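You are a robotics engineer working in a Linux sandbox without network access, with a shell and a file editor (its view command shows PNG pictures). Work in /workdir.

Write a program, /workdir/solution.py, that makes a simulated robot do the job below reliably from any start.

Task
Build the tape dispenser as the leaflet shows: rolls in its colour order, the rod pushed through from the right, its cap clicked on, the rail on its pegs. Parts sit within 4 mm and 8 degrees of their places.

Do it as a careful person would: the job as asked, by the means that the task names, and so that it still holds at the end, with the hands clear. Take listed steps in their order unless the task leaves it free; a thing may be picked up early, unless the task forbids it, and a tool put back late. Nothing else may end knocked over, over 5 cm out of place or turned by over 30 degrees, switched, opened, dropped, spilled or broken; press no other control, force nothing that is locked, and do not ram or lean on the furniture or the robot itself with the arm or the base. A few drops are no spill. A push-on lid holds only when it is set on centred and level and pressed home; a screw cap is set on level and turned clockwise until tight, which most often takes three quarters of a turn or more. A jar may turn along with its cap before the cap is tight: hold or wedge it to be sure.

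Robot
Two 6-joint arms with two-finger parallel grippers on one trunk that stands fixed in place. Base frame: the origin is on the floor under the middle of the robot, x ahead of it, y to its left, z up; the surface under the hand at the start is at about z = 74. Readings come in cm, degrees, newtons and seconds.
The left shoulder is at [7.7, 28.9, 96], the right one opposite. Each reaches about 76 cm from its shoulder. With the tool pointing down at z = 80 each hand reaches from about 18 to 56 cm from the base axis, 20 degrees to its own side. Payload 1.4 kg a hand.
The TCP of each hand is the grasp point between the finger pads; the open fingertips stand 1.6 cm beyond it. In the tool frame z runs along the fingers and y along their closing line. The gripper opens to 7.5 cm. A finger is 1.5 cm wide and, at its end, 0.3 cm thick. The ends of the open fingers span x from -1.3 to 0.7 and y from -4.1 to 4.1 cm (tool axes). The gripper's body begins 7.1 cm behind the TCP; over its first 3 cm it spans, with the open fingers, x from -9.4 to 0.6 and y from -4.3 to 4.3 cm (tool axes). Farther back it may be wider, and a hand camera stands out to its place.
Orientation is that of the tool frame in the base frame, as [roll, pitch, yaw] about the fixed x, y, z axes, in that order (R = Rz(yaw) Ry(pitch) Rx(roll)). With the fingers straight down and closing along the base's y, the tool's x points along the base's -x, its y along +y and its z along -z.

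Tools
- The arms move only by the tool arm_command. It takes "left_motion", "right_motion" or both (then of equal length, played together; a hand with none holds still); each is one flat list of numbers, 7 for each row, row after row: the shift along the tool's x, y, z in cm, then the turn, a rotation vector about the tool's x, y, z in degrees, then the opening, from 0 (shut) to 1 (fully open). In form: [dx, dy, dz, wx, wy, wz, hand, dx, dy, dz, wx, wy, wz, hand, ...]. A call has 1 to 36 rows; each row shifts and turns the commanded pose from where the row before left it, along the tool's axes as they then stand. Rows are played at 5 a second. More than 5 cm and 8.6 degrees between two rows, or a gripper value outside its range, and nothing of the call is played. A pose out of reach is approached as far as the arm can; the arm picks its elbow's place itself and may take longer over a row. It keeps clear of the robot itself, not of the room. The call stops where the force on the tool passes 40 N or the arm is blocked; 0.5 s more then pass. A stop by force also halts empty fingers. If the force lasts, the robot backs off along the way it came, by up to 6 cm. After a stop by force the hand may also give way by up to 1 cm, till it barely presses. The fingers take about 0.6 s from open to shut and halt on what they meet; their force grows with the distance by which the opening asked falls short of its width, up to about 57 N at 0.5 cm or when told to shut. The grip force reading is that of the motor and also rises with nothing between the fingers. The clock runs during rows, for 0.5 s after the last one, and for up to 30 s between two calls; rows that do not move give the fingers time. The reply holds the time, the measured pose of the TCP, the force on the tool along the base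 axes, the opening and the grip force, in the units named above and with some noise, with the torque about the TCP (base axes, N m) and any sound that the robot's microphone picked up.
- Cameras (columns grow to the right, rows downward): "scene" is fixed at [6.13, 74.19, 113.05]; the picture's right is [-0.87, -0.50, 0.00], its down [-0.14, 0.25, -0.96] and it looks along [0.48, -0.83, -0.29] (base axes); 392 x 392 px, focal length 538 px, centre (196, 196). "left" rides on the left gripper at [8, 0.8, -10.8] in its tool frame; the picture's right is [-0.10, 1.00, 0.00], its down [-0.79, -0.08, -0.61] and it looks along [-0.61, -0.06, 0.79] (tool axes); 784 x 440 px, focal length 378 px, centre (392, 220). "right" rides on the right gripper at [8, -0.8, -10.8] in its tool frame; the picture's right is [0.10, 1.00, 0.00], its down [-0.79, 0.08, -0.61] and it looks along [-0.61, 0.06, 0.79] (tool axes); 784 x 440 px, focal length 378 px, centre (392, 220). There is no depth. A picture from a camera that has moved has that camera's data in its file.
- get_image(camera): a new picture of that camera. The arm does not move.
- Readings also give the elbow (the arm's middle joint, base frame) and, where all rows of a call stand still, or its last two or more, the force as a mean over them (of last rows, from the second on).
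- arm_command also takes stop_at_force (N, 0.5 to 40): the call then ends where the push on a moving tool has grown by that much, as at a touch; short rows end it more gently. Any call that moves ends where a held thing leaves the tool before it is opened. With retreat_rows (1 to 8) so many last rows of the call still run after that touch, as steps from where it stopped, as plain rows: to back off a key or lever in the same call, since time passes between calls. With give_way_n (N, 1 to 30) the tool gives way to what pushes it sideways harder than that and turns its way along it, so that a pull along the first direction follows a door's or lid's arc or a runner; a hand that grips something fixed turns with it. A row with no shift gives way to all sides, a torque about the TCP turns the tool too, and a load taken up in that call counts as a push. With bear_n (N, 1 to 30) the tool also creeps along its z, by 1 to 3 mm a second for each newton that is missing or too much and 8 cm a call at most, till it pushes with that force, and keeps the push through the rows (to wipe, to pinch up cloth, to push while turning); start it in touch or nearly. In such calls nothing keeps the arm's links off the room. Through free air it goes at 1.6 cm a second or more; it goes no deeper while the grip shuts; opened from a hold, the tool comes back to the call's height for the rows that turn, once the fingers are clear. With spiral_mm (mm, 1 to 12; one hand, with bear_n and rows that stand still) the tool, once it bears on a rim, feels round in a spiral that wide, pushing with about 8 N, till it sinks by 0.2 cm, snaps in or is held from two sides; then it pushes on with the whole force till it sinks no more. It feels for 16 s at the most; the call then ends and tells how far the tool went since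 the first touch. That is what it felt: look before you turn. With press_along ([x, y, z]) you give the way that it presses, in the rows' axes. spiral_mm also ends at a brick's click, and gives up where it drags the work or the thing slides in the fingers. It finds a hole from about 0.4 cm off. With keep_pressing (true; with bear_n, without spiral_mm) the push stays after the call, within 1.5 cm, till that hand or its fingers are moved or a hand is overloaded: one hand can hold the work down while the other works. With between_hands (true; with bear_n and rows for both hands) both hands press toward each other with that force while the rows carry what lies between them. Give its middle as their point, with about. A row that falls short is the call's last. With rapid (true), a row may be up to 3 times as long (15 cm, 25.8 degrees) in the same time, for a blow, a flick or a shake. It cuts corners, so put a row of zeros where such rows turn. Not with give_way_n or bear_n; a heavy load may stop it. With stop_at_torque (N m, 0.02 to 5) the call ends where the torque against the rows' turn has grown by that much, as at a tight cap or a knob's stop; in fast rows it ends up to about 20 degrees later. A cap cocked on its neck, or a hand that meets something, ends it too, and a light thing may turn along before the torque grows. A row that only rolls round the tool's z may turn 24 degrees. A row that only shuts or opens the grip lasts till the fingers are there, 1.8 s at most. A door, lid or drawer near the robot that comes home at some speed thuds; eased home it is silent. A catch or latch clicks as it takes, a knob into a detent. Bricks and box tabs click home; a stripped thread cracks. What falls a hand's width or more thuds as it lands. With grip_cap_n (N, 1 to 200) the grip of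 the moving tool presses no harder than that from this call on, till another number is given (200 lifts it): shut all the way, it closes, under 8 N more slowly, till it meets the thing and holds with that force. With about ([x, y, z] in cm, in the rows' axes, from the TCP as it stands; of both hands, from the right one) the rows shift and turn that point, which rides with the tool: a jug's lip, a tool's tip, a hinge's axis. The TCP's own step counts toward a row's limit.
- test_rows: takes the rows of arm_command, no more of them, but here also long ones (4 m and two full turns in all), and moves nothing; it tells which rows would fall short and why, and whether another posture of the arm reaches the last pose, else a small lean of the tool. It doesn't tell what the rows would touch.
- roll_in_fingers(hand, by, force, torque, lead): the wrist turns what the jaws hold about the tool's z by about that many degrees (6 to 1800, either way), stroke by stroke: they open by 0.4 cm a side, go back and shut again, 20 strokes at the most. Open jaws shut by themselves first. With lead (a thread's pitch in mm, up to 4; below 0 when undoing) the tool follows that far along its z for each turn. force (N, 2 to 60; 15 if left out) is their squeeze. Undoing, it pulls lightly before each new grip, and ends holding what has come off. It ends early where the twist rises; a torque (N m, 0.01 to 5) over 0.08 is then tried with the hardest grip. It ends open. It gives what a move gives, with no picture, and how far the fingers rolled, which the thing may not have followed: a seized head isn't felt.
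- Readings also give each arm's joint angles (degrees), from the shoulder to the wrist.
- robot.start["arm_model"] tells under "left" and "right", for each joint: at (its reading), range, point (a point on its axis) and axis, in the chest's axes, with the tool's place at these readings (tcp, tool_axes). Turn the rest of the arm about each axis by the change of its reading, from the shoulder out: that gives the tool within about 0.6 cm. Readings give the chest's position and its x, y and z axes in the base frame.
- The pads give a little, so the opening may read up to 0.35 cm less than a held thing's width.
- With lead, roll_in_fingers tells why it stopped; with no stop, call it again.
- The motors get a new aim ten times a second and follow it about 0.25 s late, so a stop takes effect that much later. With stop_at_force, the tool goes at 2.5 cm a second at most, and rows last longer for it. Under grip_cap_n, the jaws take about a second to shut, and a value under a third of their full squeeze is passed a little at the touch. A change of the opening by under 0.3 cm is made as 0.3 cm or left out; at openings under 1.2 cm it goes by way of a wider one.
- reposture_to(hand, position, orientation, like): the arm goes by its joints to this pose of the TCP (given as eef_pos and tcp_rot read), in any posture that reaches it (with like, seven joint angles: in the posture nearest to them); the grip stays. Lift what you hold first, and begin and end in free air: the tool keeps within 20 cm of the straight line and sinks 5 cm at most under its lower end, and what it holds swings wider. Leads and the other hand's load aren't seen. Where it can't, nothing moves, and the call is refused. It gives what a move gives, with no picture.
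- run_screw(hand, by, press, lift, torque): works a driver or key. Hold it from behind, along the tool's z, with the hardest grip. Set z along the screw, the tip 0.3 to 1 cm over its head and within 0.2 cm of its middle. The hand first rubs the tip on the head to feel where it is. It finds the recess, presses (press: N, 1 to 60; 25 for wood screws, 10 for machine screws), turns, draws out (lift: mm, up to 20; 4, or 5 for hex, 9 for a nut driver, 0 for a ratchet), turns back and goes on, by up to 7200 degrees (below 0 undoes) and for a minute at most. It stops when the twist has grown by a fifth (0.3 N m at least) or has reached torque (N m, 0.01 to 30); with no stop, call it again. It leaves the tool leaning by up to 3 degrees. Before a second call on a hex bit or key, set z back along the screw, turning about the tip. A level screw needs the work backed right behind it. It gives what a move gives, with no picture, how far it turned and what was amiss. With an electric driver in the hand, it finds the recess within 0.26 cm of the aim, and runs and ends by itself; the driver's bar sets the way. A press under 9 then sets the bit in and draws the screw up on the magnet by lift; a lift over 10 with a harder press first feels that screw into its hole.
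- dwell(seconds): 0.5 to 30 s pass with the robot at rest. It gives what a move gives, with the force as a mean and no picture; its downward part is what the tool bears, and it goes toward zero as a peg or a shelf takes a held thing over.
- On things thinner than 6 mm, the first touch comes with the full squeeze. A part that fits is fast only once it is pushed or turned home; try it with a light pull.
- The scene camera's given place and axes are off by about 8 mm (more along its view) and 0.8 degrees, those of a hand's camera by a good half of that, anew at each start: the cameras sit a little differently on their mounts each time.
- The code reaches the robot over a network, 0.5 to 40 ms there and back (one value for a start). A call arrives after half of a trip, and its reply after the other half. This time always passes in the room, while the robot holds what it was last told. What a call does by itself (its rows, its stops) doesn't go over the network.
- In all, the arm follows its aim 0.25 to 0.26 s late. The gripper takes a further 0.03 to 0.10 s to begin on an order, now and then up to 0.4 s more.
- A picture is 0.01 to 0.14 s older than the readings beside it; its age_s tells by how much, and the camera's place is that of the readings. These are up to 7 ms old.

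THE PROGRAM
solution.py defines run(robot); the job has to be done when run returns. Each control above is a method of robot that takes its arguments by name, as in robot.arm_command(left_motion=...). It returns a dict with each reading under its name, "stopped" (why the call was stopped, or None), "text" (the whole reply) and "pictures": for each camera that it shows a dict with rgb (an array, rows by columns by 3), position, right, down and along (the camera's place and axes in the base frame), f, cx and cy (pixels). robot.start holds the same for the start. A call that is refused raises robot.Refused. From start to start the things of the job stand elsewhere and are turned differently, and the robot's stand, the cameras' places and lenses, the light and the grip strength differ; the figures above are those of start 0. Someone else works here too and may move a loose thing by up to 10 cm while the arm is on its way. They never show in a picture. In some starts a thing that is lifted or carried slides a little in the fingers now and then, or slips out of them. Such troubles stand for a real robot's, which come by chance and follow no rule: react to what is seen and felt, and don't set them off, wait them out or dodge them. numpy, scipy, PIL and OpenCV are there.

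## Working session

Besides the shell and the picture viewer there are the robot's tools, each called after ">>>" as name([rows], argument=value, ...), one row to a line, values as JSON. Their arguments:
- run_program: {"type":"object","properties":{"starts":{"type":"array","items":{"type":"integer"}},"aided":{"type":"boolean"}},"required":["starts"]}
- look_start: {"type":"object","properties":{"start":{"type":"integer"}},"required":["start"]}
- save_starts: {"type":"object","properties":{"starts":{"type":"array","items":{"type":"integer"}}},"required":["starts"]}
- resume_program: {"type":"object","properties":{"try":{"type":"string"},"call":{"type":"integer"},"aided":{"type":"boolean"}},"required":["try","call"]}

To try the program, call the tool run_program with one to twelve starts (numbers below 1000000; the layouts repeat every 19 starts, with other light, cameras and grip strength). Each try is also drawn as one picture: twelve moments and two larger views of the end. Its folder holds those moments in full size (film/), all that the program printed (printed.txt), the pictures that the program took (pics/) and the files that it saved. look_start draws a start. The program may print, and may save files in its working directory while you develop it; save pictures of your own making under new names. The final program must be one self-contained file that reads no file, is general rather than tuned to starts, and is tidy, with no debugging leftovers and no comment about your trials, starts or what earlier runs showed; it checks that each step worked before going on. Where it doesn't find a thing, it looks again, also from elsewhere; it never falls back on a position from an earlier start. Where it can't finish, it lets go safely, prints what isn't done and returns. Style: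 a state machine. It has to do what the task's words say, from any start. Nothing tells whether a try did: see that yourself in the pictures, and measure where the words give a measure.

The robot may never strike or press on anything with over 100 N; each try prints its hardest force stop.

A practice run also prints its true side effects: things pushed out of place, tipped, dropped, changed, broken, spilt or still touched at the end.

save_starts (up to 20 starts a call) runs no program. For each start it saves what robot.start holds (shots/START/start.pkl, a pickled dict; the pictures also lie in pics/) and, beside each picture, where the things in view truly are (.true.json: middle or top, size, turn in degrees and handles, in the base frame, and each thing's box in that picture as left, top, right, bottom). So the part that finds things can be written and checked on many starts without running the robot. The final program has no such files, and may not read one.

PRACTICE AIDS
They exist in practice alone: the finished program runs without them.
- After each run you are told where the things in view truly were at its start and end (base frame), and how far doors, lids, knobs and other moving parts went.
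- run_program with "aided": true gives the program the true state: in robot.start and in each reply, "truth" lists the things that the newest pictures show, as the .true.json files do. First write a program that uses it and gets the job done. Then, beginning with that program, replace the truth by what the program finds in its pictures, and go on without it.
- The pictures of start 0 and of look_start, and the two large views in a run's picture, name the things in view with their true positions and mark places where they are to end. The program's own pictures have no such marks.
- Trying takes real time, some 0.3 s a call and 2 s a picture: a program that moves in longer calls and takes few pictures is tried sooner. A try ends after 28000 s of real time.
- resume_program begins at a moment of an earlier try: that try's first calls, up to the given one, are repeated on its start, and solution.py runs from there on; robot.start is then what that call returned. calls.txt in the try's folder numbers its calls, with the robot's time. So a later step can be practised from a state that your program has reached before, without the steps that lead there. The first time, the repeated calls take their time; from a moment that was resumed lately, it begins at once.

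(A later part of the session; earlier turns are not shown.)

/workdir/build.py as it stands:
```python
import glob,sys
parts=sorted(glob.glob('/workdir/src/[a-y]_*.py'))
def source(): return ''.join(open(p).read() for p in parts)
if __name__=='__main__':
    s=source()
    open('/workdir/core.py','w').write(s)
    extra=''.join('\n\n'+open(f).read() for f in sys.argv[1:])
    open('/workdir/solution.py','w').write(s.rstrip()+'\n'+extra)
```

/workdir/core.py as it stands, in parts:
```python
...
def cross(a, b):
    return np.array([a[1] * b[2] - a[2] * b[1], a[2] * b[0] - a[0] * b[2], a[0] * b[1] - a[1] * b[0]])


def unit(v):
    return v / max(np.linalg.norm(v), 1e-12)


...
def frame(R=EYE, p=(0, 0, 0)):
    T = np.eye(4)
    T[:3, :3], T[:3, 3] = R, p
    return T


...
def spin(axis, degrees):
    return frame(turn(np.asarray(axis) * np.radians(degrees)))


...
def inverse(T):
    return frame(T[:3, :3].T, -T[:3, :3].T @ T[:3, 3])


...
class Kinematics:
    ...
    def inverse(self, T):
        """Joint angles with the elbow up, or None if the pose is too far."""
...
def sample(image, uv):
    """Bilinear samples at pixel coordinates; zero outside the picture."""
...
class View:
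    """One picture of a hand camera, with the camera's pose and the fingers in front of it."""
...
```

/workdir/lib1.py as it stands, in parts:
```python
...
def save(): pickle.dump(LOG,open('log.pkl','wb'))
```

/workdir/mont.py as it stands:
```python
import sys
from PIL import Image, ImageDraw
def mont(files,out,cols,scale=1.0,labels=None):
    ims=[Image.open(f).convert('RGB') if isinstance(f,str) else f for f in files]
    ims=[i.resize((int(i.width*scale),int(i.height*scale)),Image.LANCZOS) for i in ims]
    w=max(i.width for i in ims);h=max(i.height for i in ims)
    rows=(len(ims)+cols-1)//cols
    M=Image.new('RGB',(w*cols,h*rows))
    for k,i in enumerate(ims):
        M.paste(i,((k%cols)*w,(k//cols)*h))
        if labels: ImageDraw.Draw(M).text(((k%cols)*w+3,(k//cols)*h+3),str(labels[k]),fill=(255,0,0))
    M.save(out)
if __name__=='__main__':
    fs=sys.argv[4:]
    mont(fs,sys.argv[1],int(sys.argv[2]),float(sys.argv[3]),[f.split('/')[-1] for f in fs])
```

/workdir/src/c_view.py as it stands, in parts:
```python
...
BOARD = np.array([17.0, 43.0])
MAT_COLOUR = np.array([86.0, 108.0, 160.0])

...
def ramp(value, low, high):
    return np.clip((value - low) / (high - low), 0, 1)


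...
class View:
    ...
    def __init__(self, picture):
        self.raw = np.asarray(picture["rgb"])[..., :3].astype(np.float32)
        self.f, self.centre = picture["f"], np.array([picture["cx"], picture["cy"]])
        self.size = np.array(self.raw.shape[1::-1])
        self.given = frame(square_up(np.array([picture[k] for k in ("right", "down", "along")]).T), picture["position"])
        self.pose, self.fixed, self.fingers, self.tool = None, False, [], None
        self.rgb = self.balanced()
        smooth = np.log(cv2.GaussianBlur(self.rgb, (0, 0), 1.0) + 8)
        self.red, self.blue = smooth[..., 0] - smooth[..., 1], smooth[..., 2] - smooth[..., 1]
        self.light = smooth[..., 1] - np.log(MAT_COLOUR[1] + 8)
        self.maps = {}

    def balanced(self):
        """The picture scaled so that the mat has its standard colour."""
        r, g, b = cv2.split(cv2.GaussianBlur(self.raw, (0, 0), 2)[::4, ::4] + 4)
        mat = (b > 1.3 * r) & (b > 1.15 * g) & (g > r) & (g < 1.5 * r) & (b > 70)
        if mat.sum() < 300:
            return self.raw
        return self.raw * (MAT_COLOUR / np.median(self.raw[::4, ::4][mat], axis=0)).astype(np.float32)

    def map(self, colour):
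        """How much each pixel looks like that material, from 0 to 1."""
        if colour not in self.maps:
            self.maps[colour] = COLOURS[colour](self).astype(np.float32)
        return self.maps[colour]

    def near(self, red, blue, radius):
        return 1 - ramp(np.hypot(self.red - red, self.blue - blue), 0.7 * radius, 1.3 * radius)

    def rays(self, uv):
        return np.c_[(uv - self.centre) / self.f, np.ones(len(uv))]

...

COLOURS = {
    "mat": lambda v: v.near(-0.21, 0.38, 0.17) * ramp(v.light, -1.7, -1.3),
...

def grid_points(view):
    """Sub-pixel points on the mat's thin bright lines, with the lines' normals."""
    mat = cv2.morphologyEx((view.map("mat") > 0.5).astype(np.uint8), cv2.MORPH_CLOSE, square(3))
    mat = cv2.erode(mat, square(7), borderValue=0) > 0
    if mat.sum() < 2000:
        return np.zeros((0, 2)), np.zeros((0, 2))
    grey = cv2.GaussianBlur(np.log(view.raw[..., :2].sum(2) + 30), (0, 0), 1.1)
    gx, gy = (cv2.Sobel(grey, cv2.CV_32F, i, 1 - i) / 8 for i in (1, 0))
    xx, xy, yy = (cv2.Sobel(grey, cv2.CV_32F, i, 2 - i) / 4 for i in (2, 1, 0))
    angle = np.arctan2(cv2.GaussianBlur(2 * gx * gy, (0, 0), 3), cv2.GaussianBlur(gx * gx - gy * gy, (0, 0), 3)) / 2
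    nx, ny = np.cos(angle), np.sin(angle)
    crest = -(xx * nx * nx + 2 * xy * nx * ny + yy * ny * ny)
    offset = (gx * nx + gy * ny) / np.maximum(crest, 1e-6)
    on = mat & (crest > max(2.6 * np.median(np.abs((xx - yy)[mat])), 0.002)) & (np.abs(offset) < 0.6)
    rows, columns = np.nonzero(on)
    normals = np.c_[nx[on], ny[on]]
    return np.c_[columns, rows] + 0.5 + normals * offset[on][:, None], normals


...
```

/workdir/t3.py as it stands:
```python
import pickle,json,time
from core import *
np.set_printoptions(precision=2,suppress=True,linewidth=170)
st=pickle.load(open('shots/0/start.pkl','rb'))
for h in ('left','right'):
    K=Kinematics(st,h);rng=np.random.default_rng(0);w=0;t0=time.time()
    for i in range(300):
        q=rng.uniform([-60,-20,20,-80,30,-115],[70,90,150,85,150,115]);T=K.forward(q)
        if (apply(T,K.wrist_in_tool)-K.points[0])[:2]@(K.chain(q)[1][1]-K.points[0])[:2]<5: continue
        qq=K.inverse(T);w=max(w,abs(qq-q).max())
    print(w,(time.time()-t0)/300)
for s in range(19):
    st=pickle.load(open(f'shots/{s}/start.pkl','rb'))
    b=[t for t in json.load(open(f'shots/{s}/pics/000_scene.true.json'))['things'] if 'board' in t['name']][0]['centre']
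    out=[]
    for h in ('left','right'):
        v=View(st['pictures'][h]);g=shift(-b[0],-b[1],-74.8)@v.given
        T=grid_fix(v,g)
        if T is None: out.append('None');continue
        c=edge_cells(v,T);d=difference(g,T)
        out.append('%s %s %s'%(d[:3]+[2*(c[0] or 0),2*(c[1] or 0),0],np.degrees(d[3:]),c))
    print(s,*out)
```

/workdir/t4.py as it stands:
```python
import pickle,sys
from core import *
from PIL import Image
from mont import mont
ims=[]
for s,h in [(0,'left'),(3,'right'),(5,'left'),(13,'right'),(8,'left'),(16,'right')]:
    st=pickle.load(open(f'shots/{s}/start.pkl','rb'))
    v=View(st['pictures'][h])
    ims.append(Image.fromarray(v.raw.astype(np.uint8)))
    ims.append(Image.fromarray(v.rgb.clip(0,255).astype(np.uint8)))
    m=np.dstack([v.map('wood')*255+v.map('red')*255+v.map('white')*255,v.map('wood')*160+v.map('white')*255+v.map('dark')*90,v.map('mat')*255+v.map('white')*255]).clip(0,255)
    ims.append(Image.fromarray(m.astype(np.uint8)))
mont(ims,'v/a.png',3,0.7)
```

View /workdir/v/a.png

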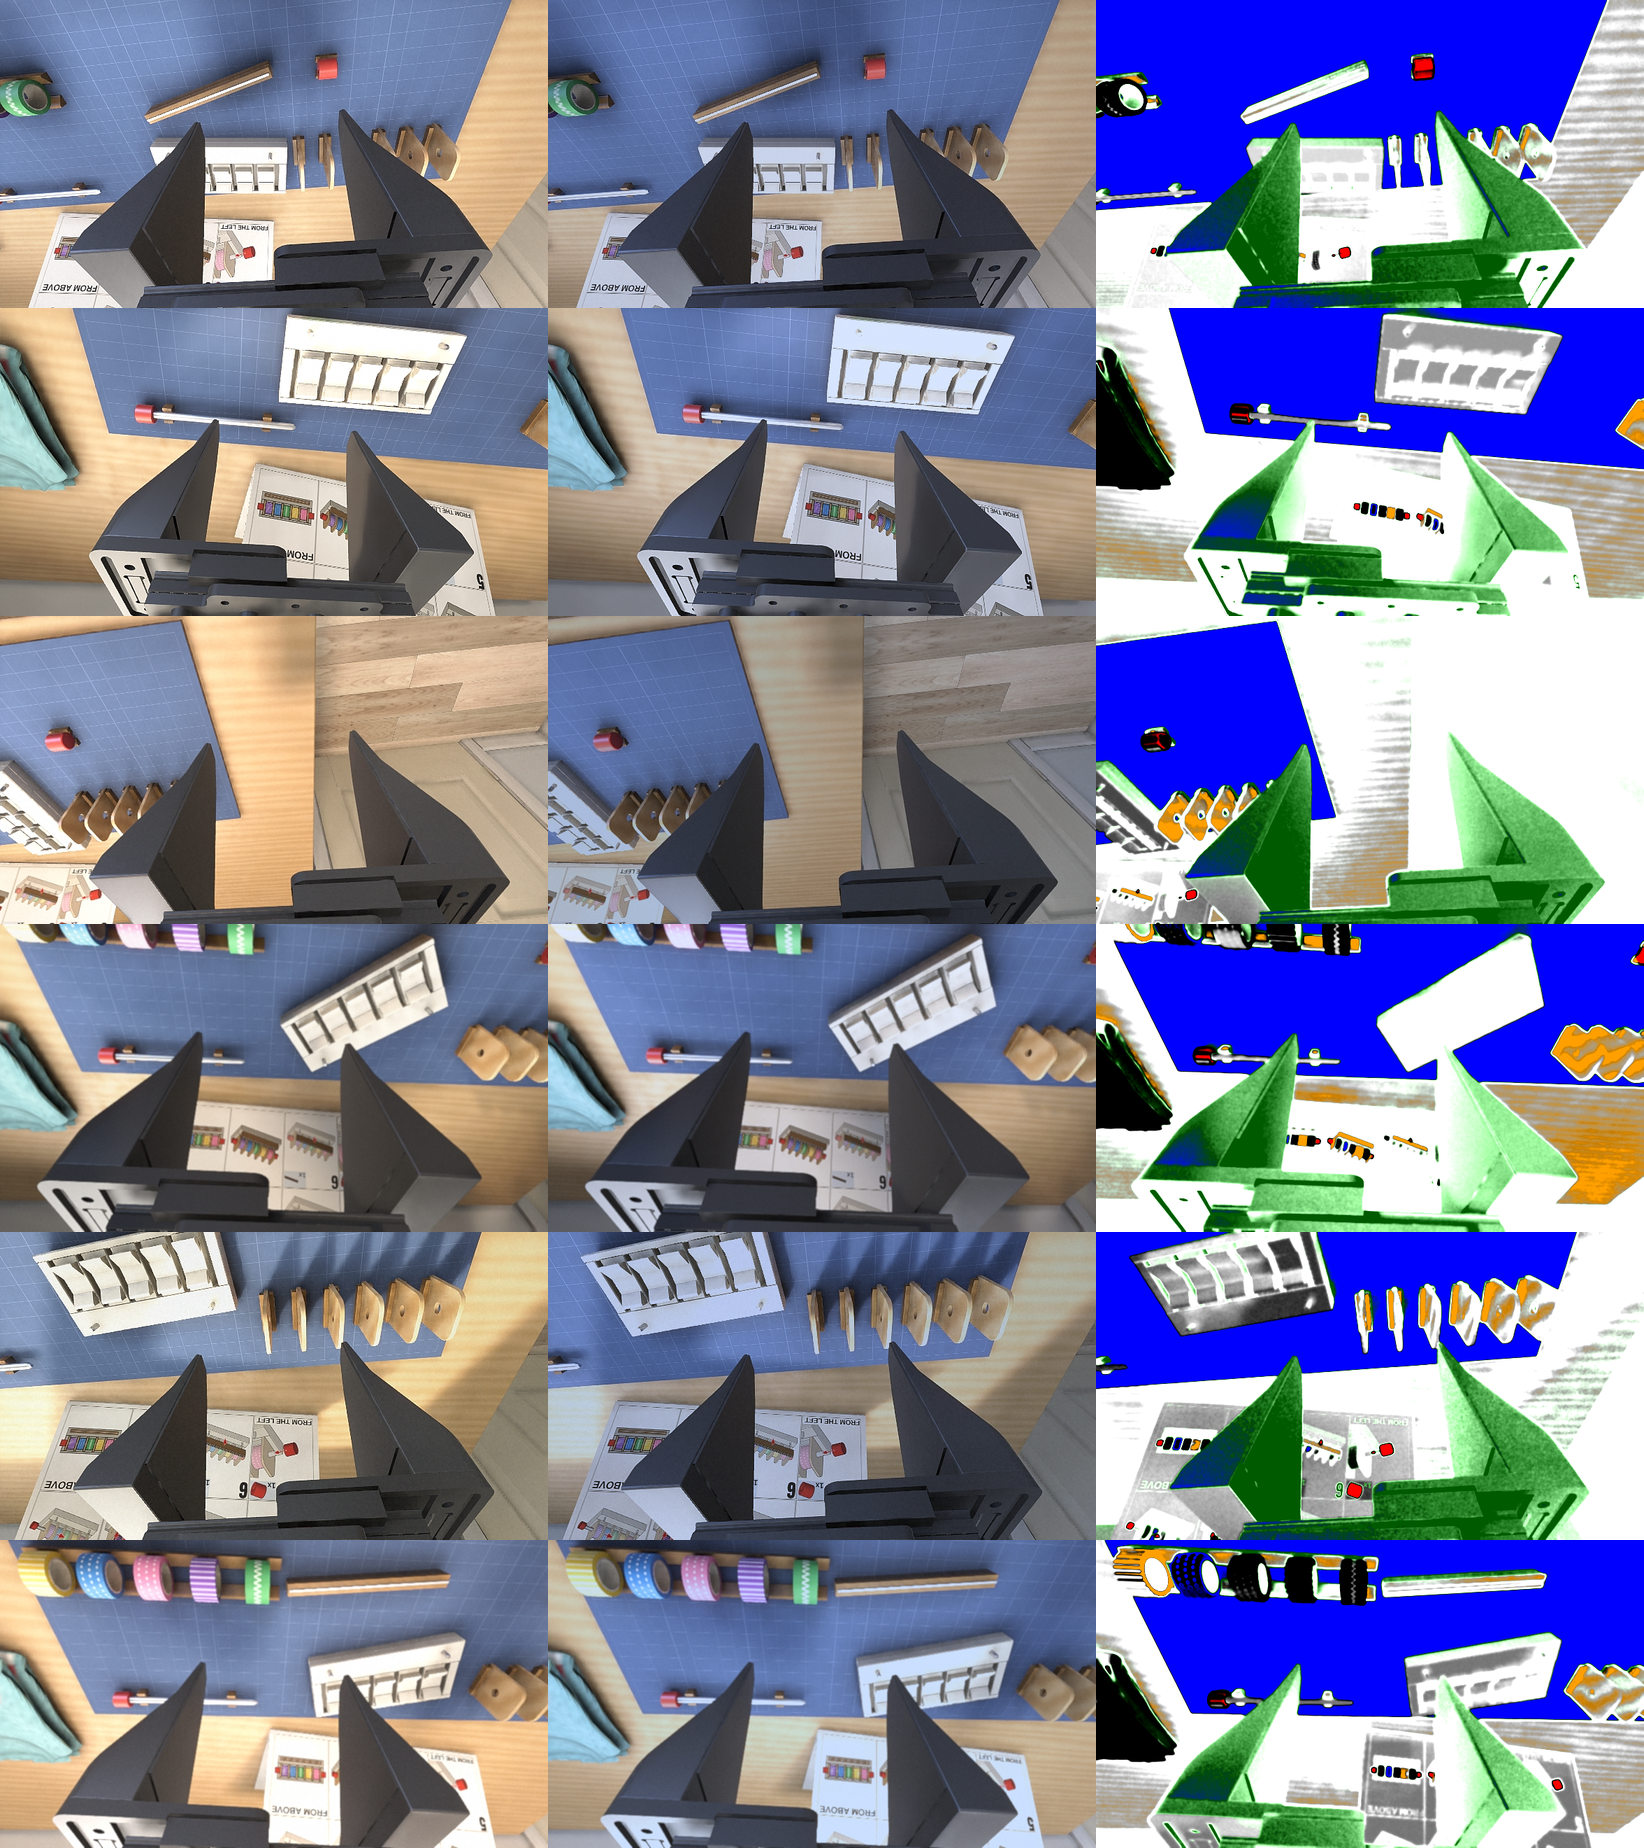

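```bash
cd /workdir && cat > t5.py <<'E'
import pickle,json,time
from core import *
np.set_printoptions(precision=2,suppress=True,linewidth=200)
# crude colour stats by k-means-like picks in raw log chroma
def chroma(raw):
    s=np.log(cv2.GaussianBlur(raw,(0,0),1.5)+8);return s[...,0]-s[...,1],s[...,2]-s[...,1],s[...,1]
for s in range(19):
    st=pickle.load(open(f'shots/{s}/start.pkl','rb'))
    for h in ('left','right'):
        raw=st['pictures'][h]['rgb'].astype(np.float32);r,b,l=chroma(raw)
        th=json.load(open(f'shots/{s}/pics/000_{h}.true.json'))['things']
        mat=(b-r>0.33)&(r<0)&(l>4.2)&(r>-0.4)&(b>0.15)
        tab=(r-b>0.25)&(r<0.35)&(b>-0.5)&(l>4.8)&(r>0.05)
        def st_(m): 
            if m.sum()<30: return '      -        '
            return '%5.2f %5.2f %3d'%(np.median(r[m]),np.median(b[m]),np.exp(np.median(l[m]))-8)
        def inbox(n):
            m=np.zeros(r.shape,bool)
            for t in th:
                if n in t['name']:
                    x0,y0,x1,y1=t['box'];m[y0:y1,x0:x1]=True
            return m
        base=inbox('base')&(l>4.9)&(abs(r-b)<0.22)
        red=(inbox('cap')|inbox('rod'))&(r>0.45)
        div=inbox('divider')&(r-b>0.3)
        rail=inbox('rail')&(r-b>0.3)
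        fing=np.zeros(r.shape,bool)
        fing[300:340,200:240]=True
        print('%2d'%s,h[0],'mat',st_(mat),'|tab',st_(tab),'|base',st_(base),'|red',st_(red),'|div',st_(div),'|rail',st_(rail),'|f',st_(fing))
E
python3 t5.py
```

```text
Traceback (most recent call last):
  File "/workdir/t5.py", line 25, in <module>
    div=inbox('divider')&(r-b>0.3)
        ~~~~~^^^^^^^^^^^
  File "/workdir/t5.py", line 21, in inbox
    x0,y0,x1,y1=t['box'];m[y0:y1,x0:x1]=True
                ~^^^^^^^
KeyError: 'box'
```

```bash
cd /workdir && sed -i "s/if n in t\['name'\]:/if n in t['name'] and 'box' in t:/" t5.py && python3 t5.py
```

```text
 0 l mat -0.16  0.27 130 |tab  0.17 -0.25 189 |base  0.01 -0.01 231 |red  0.73 -0.06  88 |div  0.20 -0.24 112 |rail  0.20 -0.19 111 |f  0.09 -0.06  47
 0 r mat -0.16  0.27 117 |tab  0.18 -0.25 171 |base  0.01 -0.02 212 |red  0.88 -0.01  60 |div  0.21 -0.26 107 |rail  0.24 -0.27  66 |f -0.03  0.15  66
 1 l mat -0.11  0.27  88 |tab  0.22 -0.27 135 |base  0.08 -0.06 187 |red  0.91 -0.05  56 |div  0.31 -0.35  85 |rail  0.24 -0.24  41 |f  0.05  0.02  74
 1 r mat -0.11  0.25 103 |tab  0.22 -0.29 147 |base  0.07 -0.09 212 |red  0.70  0.01  82 |div  0.25 -0.34 147 |rail       -         |f  0.07 -0.05  63
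 2 l mat -0.23  0.31 110 |tab  0.12 -0.23 171 |base -0.02 -0.02 215 |red  0.81 -0.08  91 |div  0.15 -0.23 100 |rail  0.16 -0.23 120 |f -0.08  0.14  73
 2 r mat -0.19  0.30 101 |tab  0.14 -0.23 163 |base  0.01 -0.02 194 |red  0.69  0.08  88 |div  0.18 -0.25  99 |rail  0.17 -0.25 132 |f  0.02 -0.00  47
 3 l mat -0.18  0.25 111 |tab  0.16 -0.28 171 |base -0.02 -0.01 245 |red  0.81 -0.12  83 |div  0.18 -0.29 129 |rail  0.22 -0.33 157 |f -0.07  0.10  80
 3 r mat -0.15  0.24 119 |tab  0.18 -0.28 176 |base  0.00 -0.02 248 |red  0.64  0.06 104 |div  0.25 -0.36 120 |rail       -         |f -0.05  0.12  86
 4 l mat -0.17  0.27 115 |tab  0.16 -0.25 152 |base  0.03 -0.06 197 |red  0.75  0.00  79 |div  0.20 -0.25 105 |rail  0.20 -0.24 121 |f -0.01  0.03  81
 4 r mat -0.13  0.24 134 |tab  0.22 -0.29 162 |base  0.06 -0.05 208 |red  0.87 -0.08  75 |div  0.23 -0.30 140 |rail  0.28 -0.32  85 |f  0.07 -0.04  72
 5 l mat -0.12  0.22 149 |tab  0.16 -0.21 174 |base  0.01 -0.02 239 |red  0.72  0.05  66 |div  0.29 -0.35  93 |rail       -         |f -0.00  0.06  70
 5 r mat -0.13  0.24 144 |tab  0.20 -0.30 167 |base  0.01 -0.00 236 |red  0.80 -0.05  72 |div  0.21 -0.28 132 |rail  0.22 -0.27 107 |f -0.03  0.11  82
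 6 l mat -0.15  0.24 112 |tab  0.19 -0.29 174 |base  0.03 -0.05 215 |red  0.78 -0.11  90 |div  0.20 -0.27 104 |rail       -         |f -0.01  0.08  58
 6 r mat -0.12  0.25 141 |tab  0.19 -0.27 194 |base  0.01 -0.02 244 |red  0.85 -0.04  76 |div  0.23 -0.28 124 |rail  0.27 -0.31 139 |f -0.02  0.14  75
 7 l mat -0.20  0.29 104 |tab  0.15 -0.25 156 |base -0.02 -0.01 222 |red  0.76 -0.07  71 |div  0.17 -0.26 115 |rail  0.18 -0.23  89 |f  0.00  0.00  42
 7 r mat -0.18  0.26 130 |tab  0.16 -0.26 186 |base  0.01 -0.04 238 |red  0.64  0.09 108 |div  0.20 -0.30 144 |rail  0.22 -0.31 117 |f  0.03 -0.02  56
 8 l mat -0.15  0.22 117 |tab  0.16 -0.30 169 |base  0.01 -0.05 231 |red       -         |div  0.21 -0.35 156 |rail       -         |f  0.07 -0.07  43
 8 r mat -0.15  0.21 162 |tab  0.16 -0.31 165 |base  0.01 -0.06 230 |red  0.61  0.03  93 |div  0.20 -0.36 182 |rail  0.24 -0.44 178 |f -0.02  0.04  61
 9 l mat -0.19  0.29 114 |tab  0.17 -0.26 169 |base  0.00 -0.01 236 |red  0.75 -0.08  90 |div  0.18 -0.25 112 |rail  0.18 -0.27 157 |f -0.05  0.13  69
 9 r mat -0.18  0.28 111 |tab  0.16 -0.24 158 |base  0.01 -0.02 228 |red  0.71  0.02  64 |div  0.19 -0.26 102 |rail  0.21 -0.25  96 |f -0.01  0.05  57
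10 l mat -0.20  0.29 126 |tab  0.14 -0.25 182 |base -0.00 -0.00 234 |red  0.75 -0.06  88 |div  0.16 -0.26 139 |rail  0.20 -0.27  78 |f  0.03 -0.02  51
10 r mat -0.17  0.27 121 |tab  0.18 -0.26 173 |base  0.02 -0.04 218 |red  0.65  0.03  77 |div  0.20 -0.28 133 |rail  0.18 -0.23 156 |f  0.04 -0.02  62
11 l mat -0.16  0.27 122 |tab  0.18 -0.27 169 |base -0.01 -0.00 243 |red  0.58 -0.09 130 |div  0.20 -0.29 134 |rail       -         |f  0.05 -0.02  39
11 r mat -0.13  0.24 114 |tab  0.19 -0.27 155 |base  0.01 -0.04 212 |red  0.90 -0.10  60 |div  0.23 -0.33 146 |rail  0.25 -0.32  87 |f  0.06 -0.03  41
12 l mat -0.14  0.25 120 |tab  0.21 -0.29 178 |base  0.00 -0.02 248 |red  0.78 -0.09  84 |div  0.22 -0.29 134 |rail  0.24 -0.30 126 |f  0.01  0.07  79
12 r mat -0.14  0.24 104 |tab  0.18 -0.28 148 |base  0.05 -0.07 204 |red  0.96 -0.09  53 |div  0.22 -0.33 105 |rail  0.22 -0.30 128 |f  0.02  0.02  68
13 l mat -0.16  0.27 100 |tab  0.18 -0.28 143 |base  0.03 -0.05 215 |red       -         |div  0.21 -0.30 119 |rail       -         |f -0.00  0.07  54
13 r mat -0.16  0.26 115 |tab  0.19 -0.29 156 |base  0.03 -0.06 224 |red  0.76  0.04  72 |div  0.22 -0.34 152 |rail       -         |f  0.06 -0.04  38
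14 l mat -0.11  0.23 130 |tab  0.15 -0.25 175 |base  0.00 -0.01 249 |red  0.88 -0.02  65 |div  0.32 -0.39 100 |rail       -         |f  0.04  0.01  80
14 r mat -0.12  0.23 130 |tab  0.20 -0.29 176 |base  0.01 -0.03 241 |red  0.67  0.03  99 |div  0.26 -0.36 129 |rail       -         |f  0.08 -0.05  52
15 l mat -0.15  0.27 119 |tab  0.18 -0.26 146 |base  0.02 -0.02 221 |red  0.84 -0.02  65 |div  0.23 -0.26 107 |rail  0.20 -0.26 177 |f  0.04 -0.01  46
15 r mat -0.13  0.26 141 |tab  0.23 -0.29 145 |base  0.02 -0.02 224 |red  0.76  0.01  71 |div  0.24 -0.30 141 |rail  0.23 -0.26 129 |f  0.06 -0.02  74
16 l mat -0.12  0.24 111 |tab  0.21 -0.30 170 |base  0.03 -0.06 221 |red       -         |div  0.23 -0.30 112 |rail  0.24 -0.33 150 |f  0.01  0.06  66
16 r mat -0.12  0.24 125 |tab  0.20 -0.29 190 |base  0.03 -0.04 225 |red  0.63  0.08 112 |div  0.23 -0.32 127 |rail  0.22 -0.25 145 |f  0.04  0.02  71
17 l mat -0.16  0.26 148 |tab  0.16 -0.23 200 |base  0.00 -0.00 225 |red  0.76  0.06  61 |div  0.28 -0.34  91 |rail       -         |f -0.00  0.06  71
17 r mat -0.16  0.27 139 |tab  0.17 -0.25 175 |base  0.00 -0.01 228 |red  0.84 -0.05  75 |div  0.19 -0.29 155 |rail  0.19 -0.26 116 |f  0.02  0.01  59
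18 l mat -0.19  0.29  96 |tab  0.14 -0.23 150 |base  0.01 -0.03 178 |red  0.85  0.00  47 |div  0.22 -0.31  84 |rail       -         |f -0.05  0.05  76
18 r mat -0.19  0.28 104 |tab  0.15 -0.25 146 |base  0.02 -0.05 199 |red  0.82 -0.06  57 |div  0.17 -0.28 126 |rail       -         |f -0.01 -0.00  54
```

```bash
cd /workdir && python3 - <<'E'
import re
s=open('src/c_view.py').read()
s=s.replace("MAT_COLOUR = np.array([86.0, 108.0, 160.0])","MAT_COLOUR = np.array([101.0, 120.0, 158.0])")
a=s.index('        self.red, self.blue =');b=s.index('        self.maps = {}')
s=s[:a]+'''        self.warm = smooth[..., 0] - smooth[..., 2]
        self.tint = smooth[..., 0] + smooth[..., 2] - 2 * smooth[..., 1]
        self.light = smooth[..., 1] - np.log(MAT_COLOUR[1] + 8)
'''+s[b:]
a=s.index('    def balanced');b=s.index('    def map(')
s=s[:a]+'''    def balanced(self):
        """The picture scaled so that the mat has about its standard colour."""
        small = cv2.GaussianBlur(self.raw, (0, 0), 2)[::4, ::4] + 4
        r, g, b = cv2.split(small)
        mat = (b > 1.33 * r) & (b > 1.15 * g) & (g > r) & (g < 1.4 * r) & (b > 80)
        if mat.sum() < 300:
            return self.raw
        gain = (MAT_COLOUR + 4) / np.median(small[mat], axis=0)
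        return self.raw * (gain[1] * (gain / gain[1]) ** 0.6).astype(np.float32)

'''+s[b:]
a=s.index('    def near(');b=s.index('    def rays(')
s=s[:a]+s[b:]
a=s.index('COLOURS = {');b=s.index('def grid_points')
s=s[:a]+'''def band(value, low, high, soft):
    return ramp(value, low - soft, low + soft) * (1 - ramp(value, high - soft, high + soft))


COLOURS = {
    "mat": lambda v: band(v.warm, -0.78, -0.24, 0.05) * band(v.tint, -0.06, 0.3, 0.04) * ramp(v.light, -1.3, -1.0),
    "thing": lambda v: 1 - v.map("mat"),
    "white": lambda v: band(v.warm, -0.17, 0.24, 0.05) * band(v.tint, -0.17, 0.14, 0.04) * ramp(v.light, -0.6, -0.3),
    "wood": lambda v: band(v.warm, 0.27, 1.2, 0.06) * band(v.tint, -0.36, 0.2, 0.06),
    "red": lambda v: ramp(v.warm, 0.2, 0.4) * ramp(v.tint, 0.3, 0.5),
    "dark": lambda v: band(v.warm, -0.3, 0.25, 0.05) * (1 - ramp(v.light, -0.35, -0.1)),
}


'''+s[b:]
open('src/c_view.py','w').write(s)
E
python3 build.py && python3 t4.py && python3 t3.py
```

```text
0.01413442958920541 0.0002270801862080892
0.012794836769582929 0.00023119449615478517
0 [0.36 0.15 0.09] [ 0.65 -0.18  0.02] [0, 0] [-1.04  0.51  0.5 ] [ 0.51 -2.24 -1.58] [None, 0]
1 [-0.63  0.06  0.6 ] [-1.49  0.73  0.55] [0, 0] [ 0.17  0.59 -0.08] [-2.08 -1.04 -1.4 ] [0, 0]
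2 [ 0.54  0.15 -0.09] [-0.31  3.32  1.92] [None, 0] [ 0.64  0.11 -1.  ] [ 0.66 -0.66 -1.47] [None, None]
3 [0.01 0.3  0.77] [0.82 3.67 4.85] [0, 0] [ 0.69 -0.92  0.91] [-0.11  2.47  0.38] [0, 0]
4 [-1.03  0.2   0.55] [ 1.75 -1.51  0.47] [0, 0] [-1.    0.79 -0.06] [ 0.14 -1.83  0.01] [-1, None]
5 [ 0.28  0.87 -0.51] [ 1.68 -3.46 -1.3 ] [0, 0] [-0.97  0.99 -0.47] [-1.41 -2.38 -3.2 ] [None, None]
6 [0.25 0.1  0.14] [2.06 1.26 0.01] [None, 0] [-0.44 -0.42 -0.64] [ 2.48 -0.56  1.48] [None, None]
7 None [-0.33 -0.15 -0.18] [ 2.02 -0.96  1.18] [None, None]
8 [1.09 0.28 0.34] [0.07 2.05 0.95] [1, 0] [-1.19  0.43  0.31] [ 1.21 -0.26 -1.98] [-1, None]
9 [ 0.05 -0.88 -0.31] [ 1.1  -0.4   5.13] [0, 0] [ 0.39 -0.32 -0.14] [-3.41  1.64  0.32] [None, None]
10 [-0.32  0.14  0.51] [ 1.8  -0.91  0.94] [0, 0] [-0.69 -0.75 -0.91] [-0.23 -1.79 -1.8 ] [0, None]
11 [-0.05  1.11 -0.12] [-1.08  1.26 -1.25] [0, 0] [-1.15  1.97 -0.58] [ 3.67 -1.96 -4.75] [-1, 1]
12 [-0.03  0.85  0.43] [ 0.59  1.6  -5.23] [0, 1] [-0.56  0.53 -0.7 ] [-1.26 -1.38 -3.7 ] [0, 0]
13 [-0.72  0.43 -0.22] [-2.05 -2.   -1.39] [0, None] [ 0.29  0.69 -0.74] [ 0.51 -1.03 -2.76] [0, 0]
14 [ 0.2  -0.74 -0.56] [ 1.77 -1.12  1.45] [0, 0] [ 1.09 -0.47 -0.54] [-1.38  2.41  1.33] [1, None]
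15 [-0.48  0.6   0.16] [ 1.62 -1.89 -0.91] [0, 0] [-0.17 -0.19  0.35] [-1.75  0.59  0.65] [0, None]
16 [ 0.75 -0.13  0.44] [ 1.08  1.29 -3.54] [0, None] [-0.72  0.64 -0.56] [ 0.75 -0.4  -3.45] [0, 0]
17 [ 0.47 -0.08  0.88] [-0.87  0.58 -0.99] [None, 0] [-0.47  0.21 -0.88] [-1.97 -3.33  1.51] [0, None]
18 [-1.36  0.37  0.79] [0.8  0.22 0.25] [-1, 0] [ 0.3  -0.7   0.08] [1.83 1.58 1.67] [0, 0]
```

View /workdir/v/a.png

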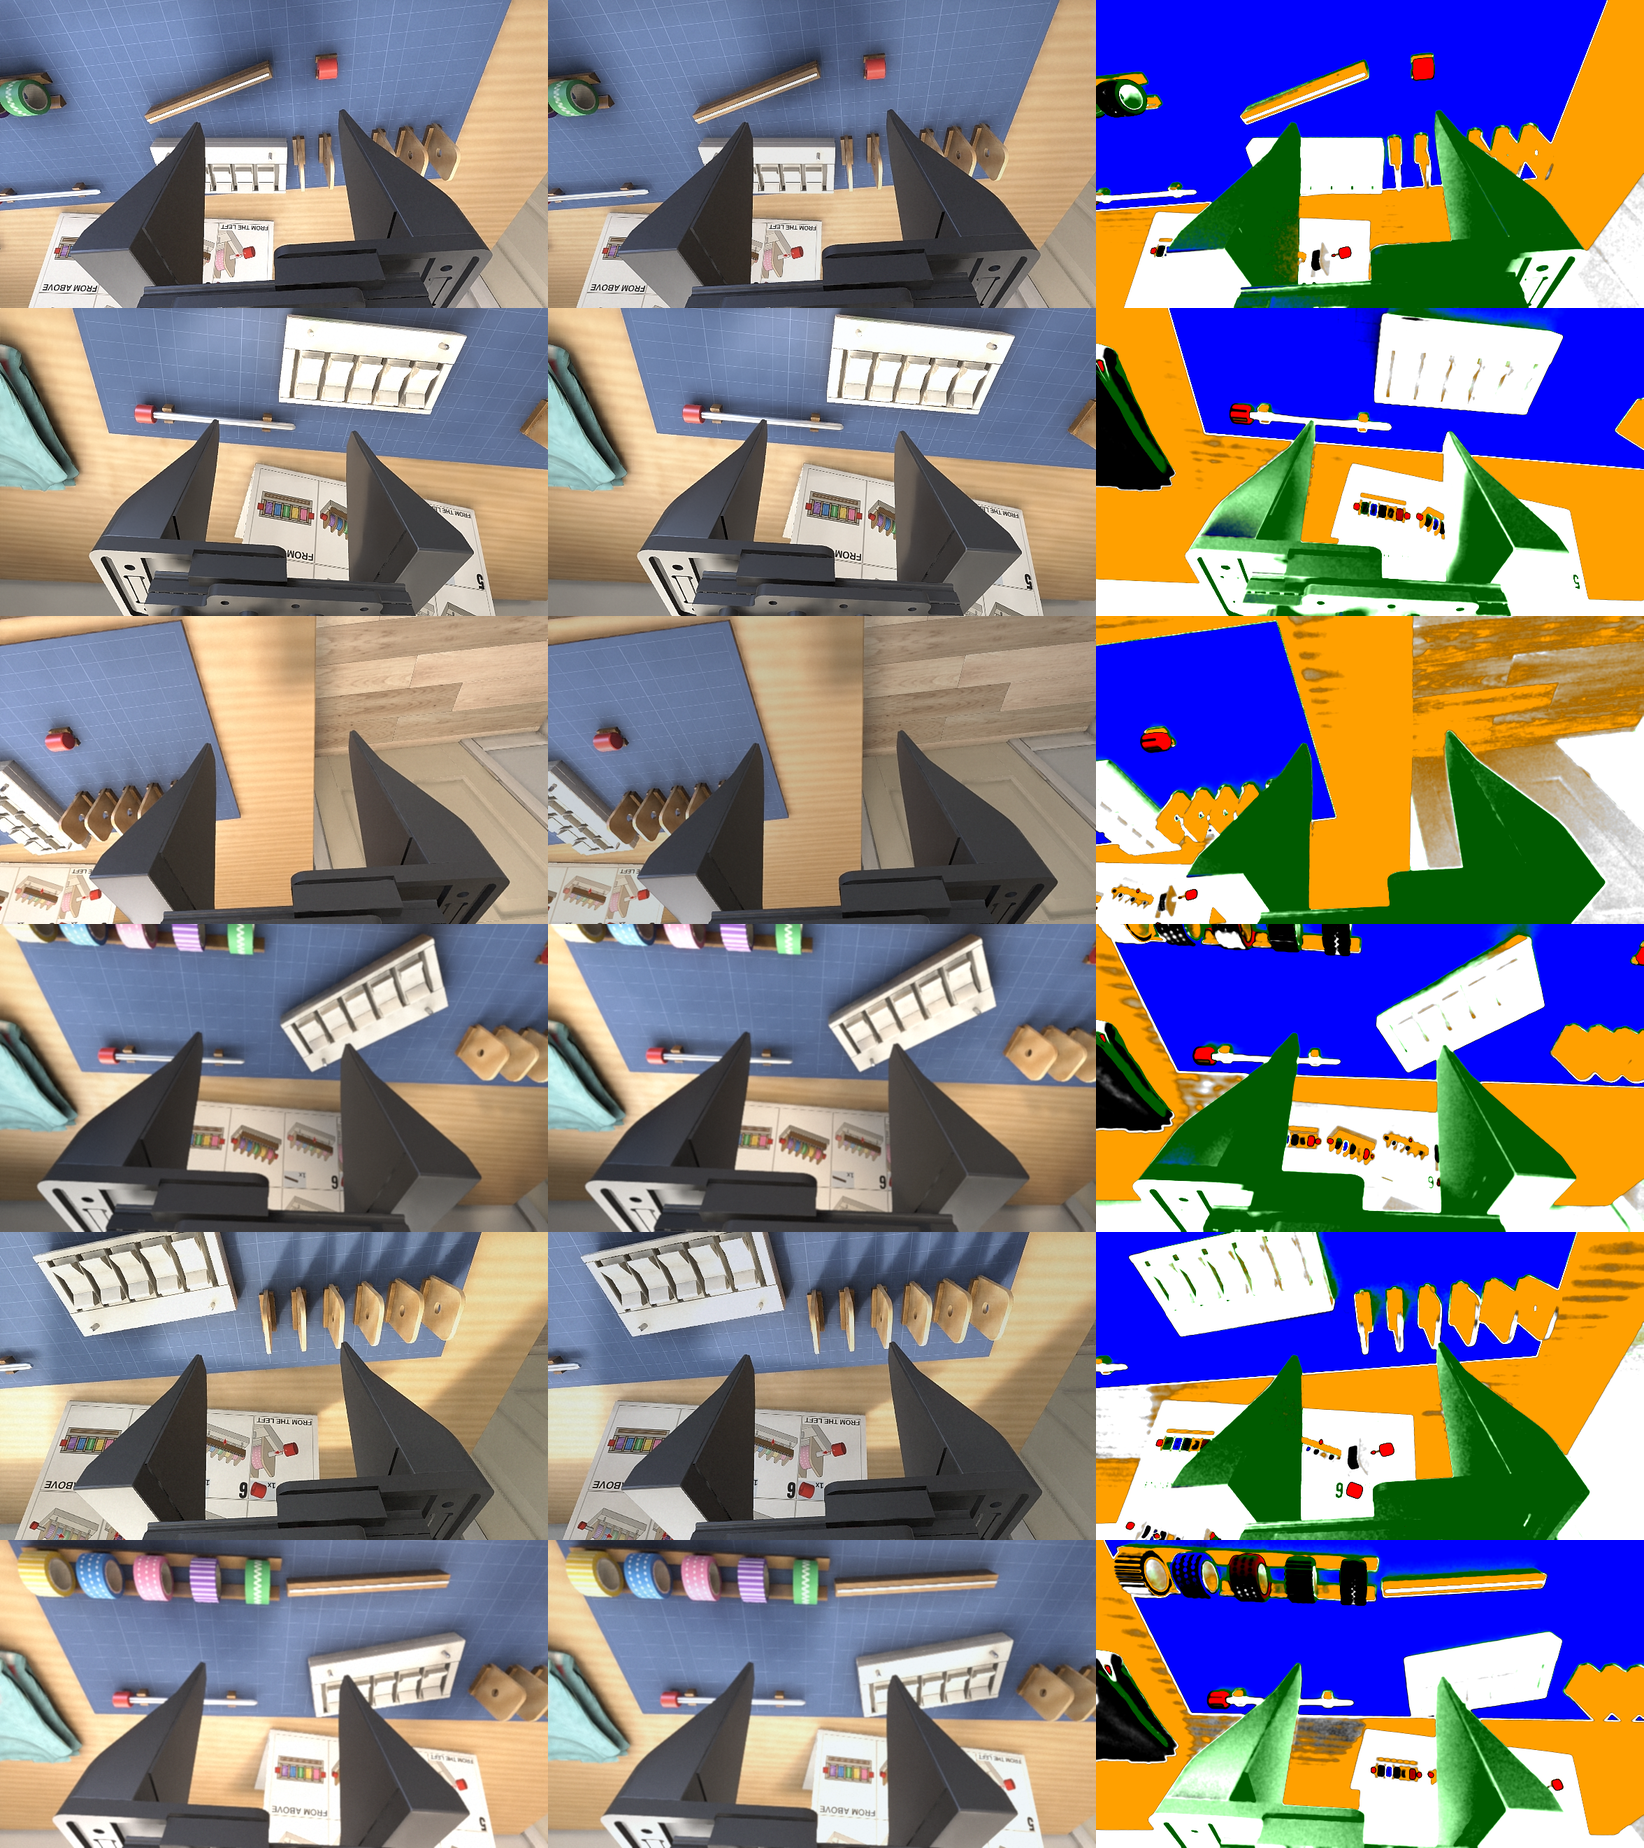

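```bash
cd /workdir && cat > t6.py <<'E'
import pickle
from core import *
from PIL import Image
np.set_printoptions(precision=2,suppress=True,linewidth=200)
def rpy(a): return (spin(Z,a[2])@spin(Y,a[1])@spin(X,a[0]))[:3,:3]
L=[l for l in pickle.load(open('runs/005_start11/log.pkl','rb')) if l['kind']=='pic' and l['tag']=='fing']
for hand in ('left','right'):
    P=[l for l in L if l['hand']==hand]
    v=View(P[0]['pic']);C=inverse(frame(P[0]['R'],P[0]['p']))@v.given
    print(hand,v.f,C)
    # rectified: right=tool y
    al=unit(np.array([-0.61,0,0.79]));Rr=np.array([Y,np.cross(al,Y),al]).T
    f=378
    uu,vv=np.meshgrid(np.arange(-330,330,.5),np.arange(-60,180,.5))
    rays=np.stack([uu/f,vv/f,np.ones_like(uu)],-1)@Rr.T@C[:3,:3]
    uv=v.centre+v.f*rays[...,:2]/rays[...,2:]
    ims=[sample(View(l['pic']).raw,uv) for l in P]
    Image.fromarray(np.vstack(ims[:4:1]).astype(np.uint8)).save(f'v/rect_{hand}.png')
    G=[np.log(i.sum(2)+30) for i in ims]
    W=np.array([l['w'] for l in P])
    for row in range(-44,150,6):
        r=int((row+60)*2);out=[]
        for side in (-1,1):
          for inner in (0,1):
            us=[]
            for g,w in zip(G[:3],W[:3]):
                line=cv2.GaussianBlur(g[r-1:r+2].mean(0)[None],(0,0),1.5)[0]
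                mid=int(660+2*(-C[1,3])*f/12)
                dark=line<np.log(3*75+30)
                seg=np.nonzero(dark[:mid])[0] if side<0 else mid+np.nonzero(dark[mid:])[0]
                if len(seg)<2: us.append(np.nan);continue
                # largest run
                runs=np.split(seg,np.nonzero(np.diff(seg)>14)[0]+1);seg=max(runs,key=len)
                e=seg[-1] if (side<0)==bool(inner) else seg[0]
                d=np.abs(np.gradient(line));lo=max(e-5,1);k=lo+d[lo:e+6].argmax()
                k=min(k,len(d)-2);k=k+0.5*(d[k-1]-d[k+1])/(d[k-1]-2*d[k]+d[k+1]-1e-9)
                us.append(k/2-330)
            us=np.array(us)
            if np.isnan(us).any(): out.append('         -          ');continue
            a,b=np.polyfit(side*W[:3]/2,us,1);res=np.abs(a*side*W[:3]/2+b-us).max()
            depth=f/a;p=C[:3,3]+Rr@np.array([b/f,row/f,1])*depth
            out.append('%6.2f %5.2f %6.2f%s'%(*p,' ' if res<0.6 else '?'))
        print('%4d'%row,' | '.join(out))
E
python3 t6.py
```

```text
left 378.3 [[ -0.1   -0.79  -0.61   7.87]
 [  1.    -0.08  -0.06   0.74]
 [  0.    -0.61   0.79 -10.83]
 [  0.     0.     0.     1.  ]]
 -44 -21.58 -14.19  38.11? |  86.56 44.11 -141.62  | -42.93 63.58  73.59? |  11.23 -2.23 -16.42?
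 -38 -85.86 -49.07 139.55? | 132.58 66.27 -210.93? | -8077.88 8654.18 12962.81  | 8566.14 1048.12 -13742.65 
 -32 -20.93 -10.94  33.80? | -13.58 -6.23  22.40? |  -1.46  2.24   3.62? |   2.88 -0.96  -3.10?
 -26   0.37 -0.95   0.40  |  -0.16 -0.54   1.19? |  -0.89  0.62   2.28? |   2.83 -1.77  -3.29?
 -20  -1.24 -2.11   2.35? |  -0.46 -0.59   1.22  |  -2.39  0.87   4.01? |   2.51 -1.94  -3.07?
 -14  -0.28 -1.53   0.57? |  -0.80 -0.62   1.30  |  -2.71  0.88   3.97? |   2.46 -1.64  -3.26?
  -8   0.33 -1.18  -0.63  |  -1.41 -0.69   1.72? |  -3.16  0.92   4.10? |   1.70 -1.69  -2.48?
  -2   0.26 -1.28  -0.87  |  -2.23 -0.89   2.39? |  -0.62 -0.11   0.28? |  -0.57 -1.17   0.21?
   4   0.26 -1.35  -1.19  |  -1.26 -0.59   0.73  |   0.71  0.09  -1.76? |  -1.79 -0.31   1.41?
  10   0.34 -1.37  -1.60  |  -3.18 -1.21   2.72? |   0.33  0.25  -1.58  |  -2.17 -0.25   1.48?
  16  -0.20 -1.90  -1.25? |  -3.83 -1.37   3.06? |   0.35  0.36  -1.91  |  -2.34 -0.21   1.29?
  22   0.31 -1.63  -2.14  |  -1.68 -0.58   0.15  |   0.36  0.47  -2.20  |  -2.76 -0.26   1.39?
  28   0.31 -1.76  -2.41  |  -1.88 -0.60   0.03  |   0.31  0.61  -2.41  |  -3.04 -0.19   1.32?
  34   0.30 -1.86  -2.67  |  -2.04 -0.60  -0.14  |   0.33  0.71  -2.70  |  -3.36 -0.18   1.29?
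  40   0.30 -1.98  -2.92  |  -2.21 -0.62  -0.29  |   0.29  0.83  -2.91  |  -3.67 -0.13   1.23?
  46   0.31 -2.07  -3.17  |  -2.39 -0.64  -0.43  |   0.38  0.91  -3.24  |  -3.94 -0.17   1.13?
  52   0.34 -2.15  -3.44  |  -2.53 -0.64  -0.62  |   0.35  1.02  -3.45  |  -4.29 -0.17   1.11?
  58   0.36 -2.23  -3.69  |  -2.68 -0.65  -0.79  |   0.40  1.09  -3.72  |  -4.53 -0.10   0.97?
  64   0.34 -2.34  -3.88  |  -2.80 -0.66  -0.99  |   0.33  1.22  -3.87  |  -4.76 -0.11   0.83?
  70   0.29 -2.46  -4.05  |  -2.96 -0.67  -1.14  |   0.36  1.29  -4.12  |  -5.15  0.09   0.82?
  76   0.33 -2.51  -4.29  |  -3.13 -0.68  -1.28  |   0.36  1.38  -4.31  |  -5.40  0.00   0.69?
  82   0.31 -2.62  -4.47  |  -3.27 -0.69  -1.46  |   0.37  1.46  -4.52  |  -5.68  0.16   0.57?
  88   0.32 -2.69  -4.67  |  -3.42 -0.70  -1.62  |   0.34  1.55  -4.69  |  -5.98  0.14   0.47?
  94   0.33 -2.76  -4.86  |  -3.59 -0.72  -1.76  |   0.37  1.61  -4.90  |  -4.72  0.12  -0.87?
 100   0.33 -2.84  -5.05  |  -3.68 -0.71  -1.97  |   0.35  1.69  -5.07  |  -6.58  0.21   0.26 
 106   0.32 -2.92  -5.21  |  -3.81 -0.72  -2.14  |   0.30  1.77  -5.20  |  -6.76  0.25   0.06 
 112   0.32 -3.00  -5.38  |  -3.94 -0.72  -2.31  |   0.28  1.82  -5.35  |  -5.77  0.09  -0.99?
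 118   0.34 -3.04  -5.56  |  -4.13 -0.75  -2.44  |   0.25  1.87  -5.50  |  -7.50  0.38  -0.08?
 124   0.04 -3.33  -5.52? |  -4.24 -0.74  -2.61  |   0.17  1.92  -5.61  |  -6.14  0.03  -1.33?
 130  -0.39 -3.66  -5.40? |  -4.49 -0.78  -2.70  |   0.19  1.91  -5.78  |  -7.64  0.31  -0.62 
 136  -2.43 -5.47  -4.26? |  -1.44  0.46  -4.89? |   0.17  1.92  -5.92  |  -5.81 -0.15  -2.11?
 142  -1.50 -4.53  -5.04? |  -1.42  0.72  -5.09? |   0.18  1.92  -6.08  |  -5.48 -0.26  -2.58?
 148  -1.27 -4.33  -5.35? | -16.26 -3.85   3.64? |   0.16  1.93  -6.21  |  -5.78 -0.09  -2.65?
right 378.3 [[  0.1   -0.79  -0.61   8.05]
 [  1.     0.08   0.06  -0.94]
 [  0.    -0.61   0.79 -10.99]
 [  0.     0.     0.     1.  ]]
 -44 477.65 719.49 -791.48? | -1277.02 -1853.35 2124.85  |  52.80 -17.70 -85.36  | -14.55  1.90  26.58?
 -38 -78.69 -61.48 128.18? | -92.89 -45.62 150.96? |          -           |          -          
 -32 -171.97 -131.35 267.97  | 243.64 106.12 -376.07? |   0.35 -0.27   0.94  |   0.18 -0.55   1.21 
 -26   5.11 -1.30  -6.59? |   5.43 -0.57  -7.06? |   0.36 -0.20   0.53  |  -0.08 -0.52   1.19?
 -20  10.45  4.44 -14.46? |  10.41  4.20 -14.40? |   0.34 -0.12   0.17  |  -1.04 -0.17   2.17?
 -14  10.59  3.63 -14.54? |  10.45  3.29 -14.35? |   0.35 -0.07  -0.22  |  -1.66  0.02   2.60?
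  -8   0.42 -1.23  -0.66  |  -0.85 -0.63   1.05  |   0.30  0.01  -0.50  |  -2.23  0.21   2.92?
  -2   0.46 -1.27  -1.05  |  -1.00 -0.63   0.86  |   0.35  0.04  -0.90  |  -0.96 -0.39   0.81?
   4   0.43 -1.34  -1.34  |  -1.22 -0.65   0.76  |   0.39  0.08  -1.29  |  -1.57 -0.17   1.20?
  10   0.53 -1.39  -1.77  |  -1.36 -0.65   0.55  |   0.33  0.18  -1.52  |  -1.25 -0.39   0.42?
  16   0.47 -1.53  -1.99  |  -1.49 -0.65   0.34  |   0.37  0.28  -1.88  |  -3.78  0.67   3.06?
  22   0.48 -1.65  -2.28  |  -1.66 -0.66   0.17  |   0.38  0.39  -2.17  |  -2.16 -0.14   0.75?
  28   0.46 -1.78  -2.54  |  -1.79 -0.65  -0.03  |   0.38  0.50  -2.45  |  -2.66 -0.05   0.94?
  34   0.47 -1.89  -2.82  |  -1.97 -0.66  -0.18  |   0.35  0.63  -2.68  |  -3.76  0.31   1.76?
  40   0.48 -2.00  -3.07  |  -2.14 -0.67  -0.33  |   0.35  0.74  -2.94  |  -3.73  0.15   1.33?
  46   0.47 -2.11  -3.31  |  -2.32 -0.69  -0.48  |   0.34  0.85  -3.18  |  -2.77 -0.13  -0.02?
  52   0.49 -2.21  -3.56  |  -2.44 -0.70  -0.68  |   0.46  0.89  -3.54  |  -2.88 -0.16  -0.26?
  58   0.50 -2.30  -3.80  |  -2.57 -0.70  -0.88  |   0.42  1.00  -3.73  |  -4.30  0.26   0.77?
  64   0.46 -2.41  -3.99  |  -2.67 -0.70  -1.09  |   0.48  1.06  -4.00  |  -3.83  0.08  -0.02?
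  70   0.50 -2.49  -4.23  |  -2.85 -0.72  -1.24  |   0.42  1.19  -4.16  |  -2.80 -0.32  -1.28?
  76   0.51 -2.57  -4.45  |  -3.01 -0.74  -1.39  |   0.38  1.29  -4.34  |  -2.96 -0.25  -1.44?
  82   0.47 -2.68  -4.61  |  -3.17 -0.75  -1.55  |   0.50  1.36  -4.64? |  -3.16 -0.37  -1.56?
  88   0.48 -2.76  -4.82  |  -3.33 -0.77  -1.70  |   0.42  1.43  -4.76  |  -2.91  1.31  -2.05?
  94   0.50 -2.83  -5.01  |  -3.51 -0.78  -1.84  |   0.30  1.59  -4.86  |  -3.43 -0.39  -1.91?
 100   0.45 -2.92  -5.16  |  -3.64 -0.79  -2.02  |   0.40  1.60  -5.12  |  -3.53 -0.48  -2.10?
 106   0.43 -2.98  -5.32  |  -3.79 -0.81  -2.18  |   0.39  1.67  -5.29  |  -3.66 -0.37  -2.28?
 112   0.39 -3.05  -5.46  |  -3.92 -0.81  -2.35  |   0.39  1.75  -5.46  |  -3.91 -0.42  -2.36?
 118   0.32 -3.11  -5.58  |  -4.04 -0.81  -2.53  |   0.38  1.82  -5.63  |  -4.04 -0.42  -2.53?
 124   0.30 -3.13  -5.73  |  -4.21 -0.83  -2.67  |   0.37  1.89  -5.78  |  -4.20 -0.47  -2.68 
 130   0.30 -3.13  -5.90  |  -4.36 -0.85  -2.82  |   0.38  1.88  -5.95  |  -4.31 -0.47  -2.86 
 136   0.29 -3.14  -6.04  |  -4.48 -0.85  -3.00  |   0.39  1.87  -6.11  |  -4.51 -0.45  -2.98 
 142   0.29 -3.14  -6.19  |  -4.64 -0.87  -3.15  |   0.41  1.88  -6.27? |  -4.68 -0.43  -3.12 
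 148   0.29 -3.14  -6.34  |  -4.81 -0.88  -3.28  |   0.16  2.07  -6.26? |  -4.74 -0.45  -3.32 
```

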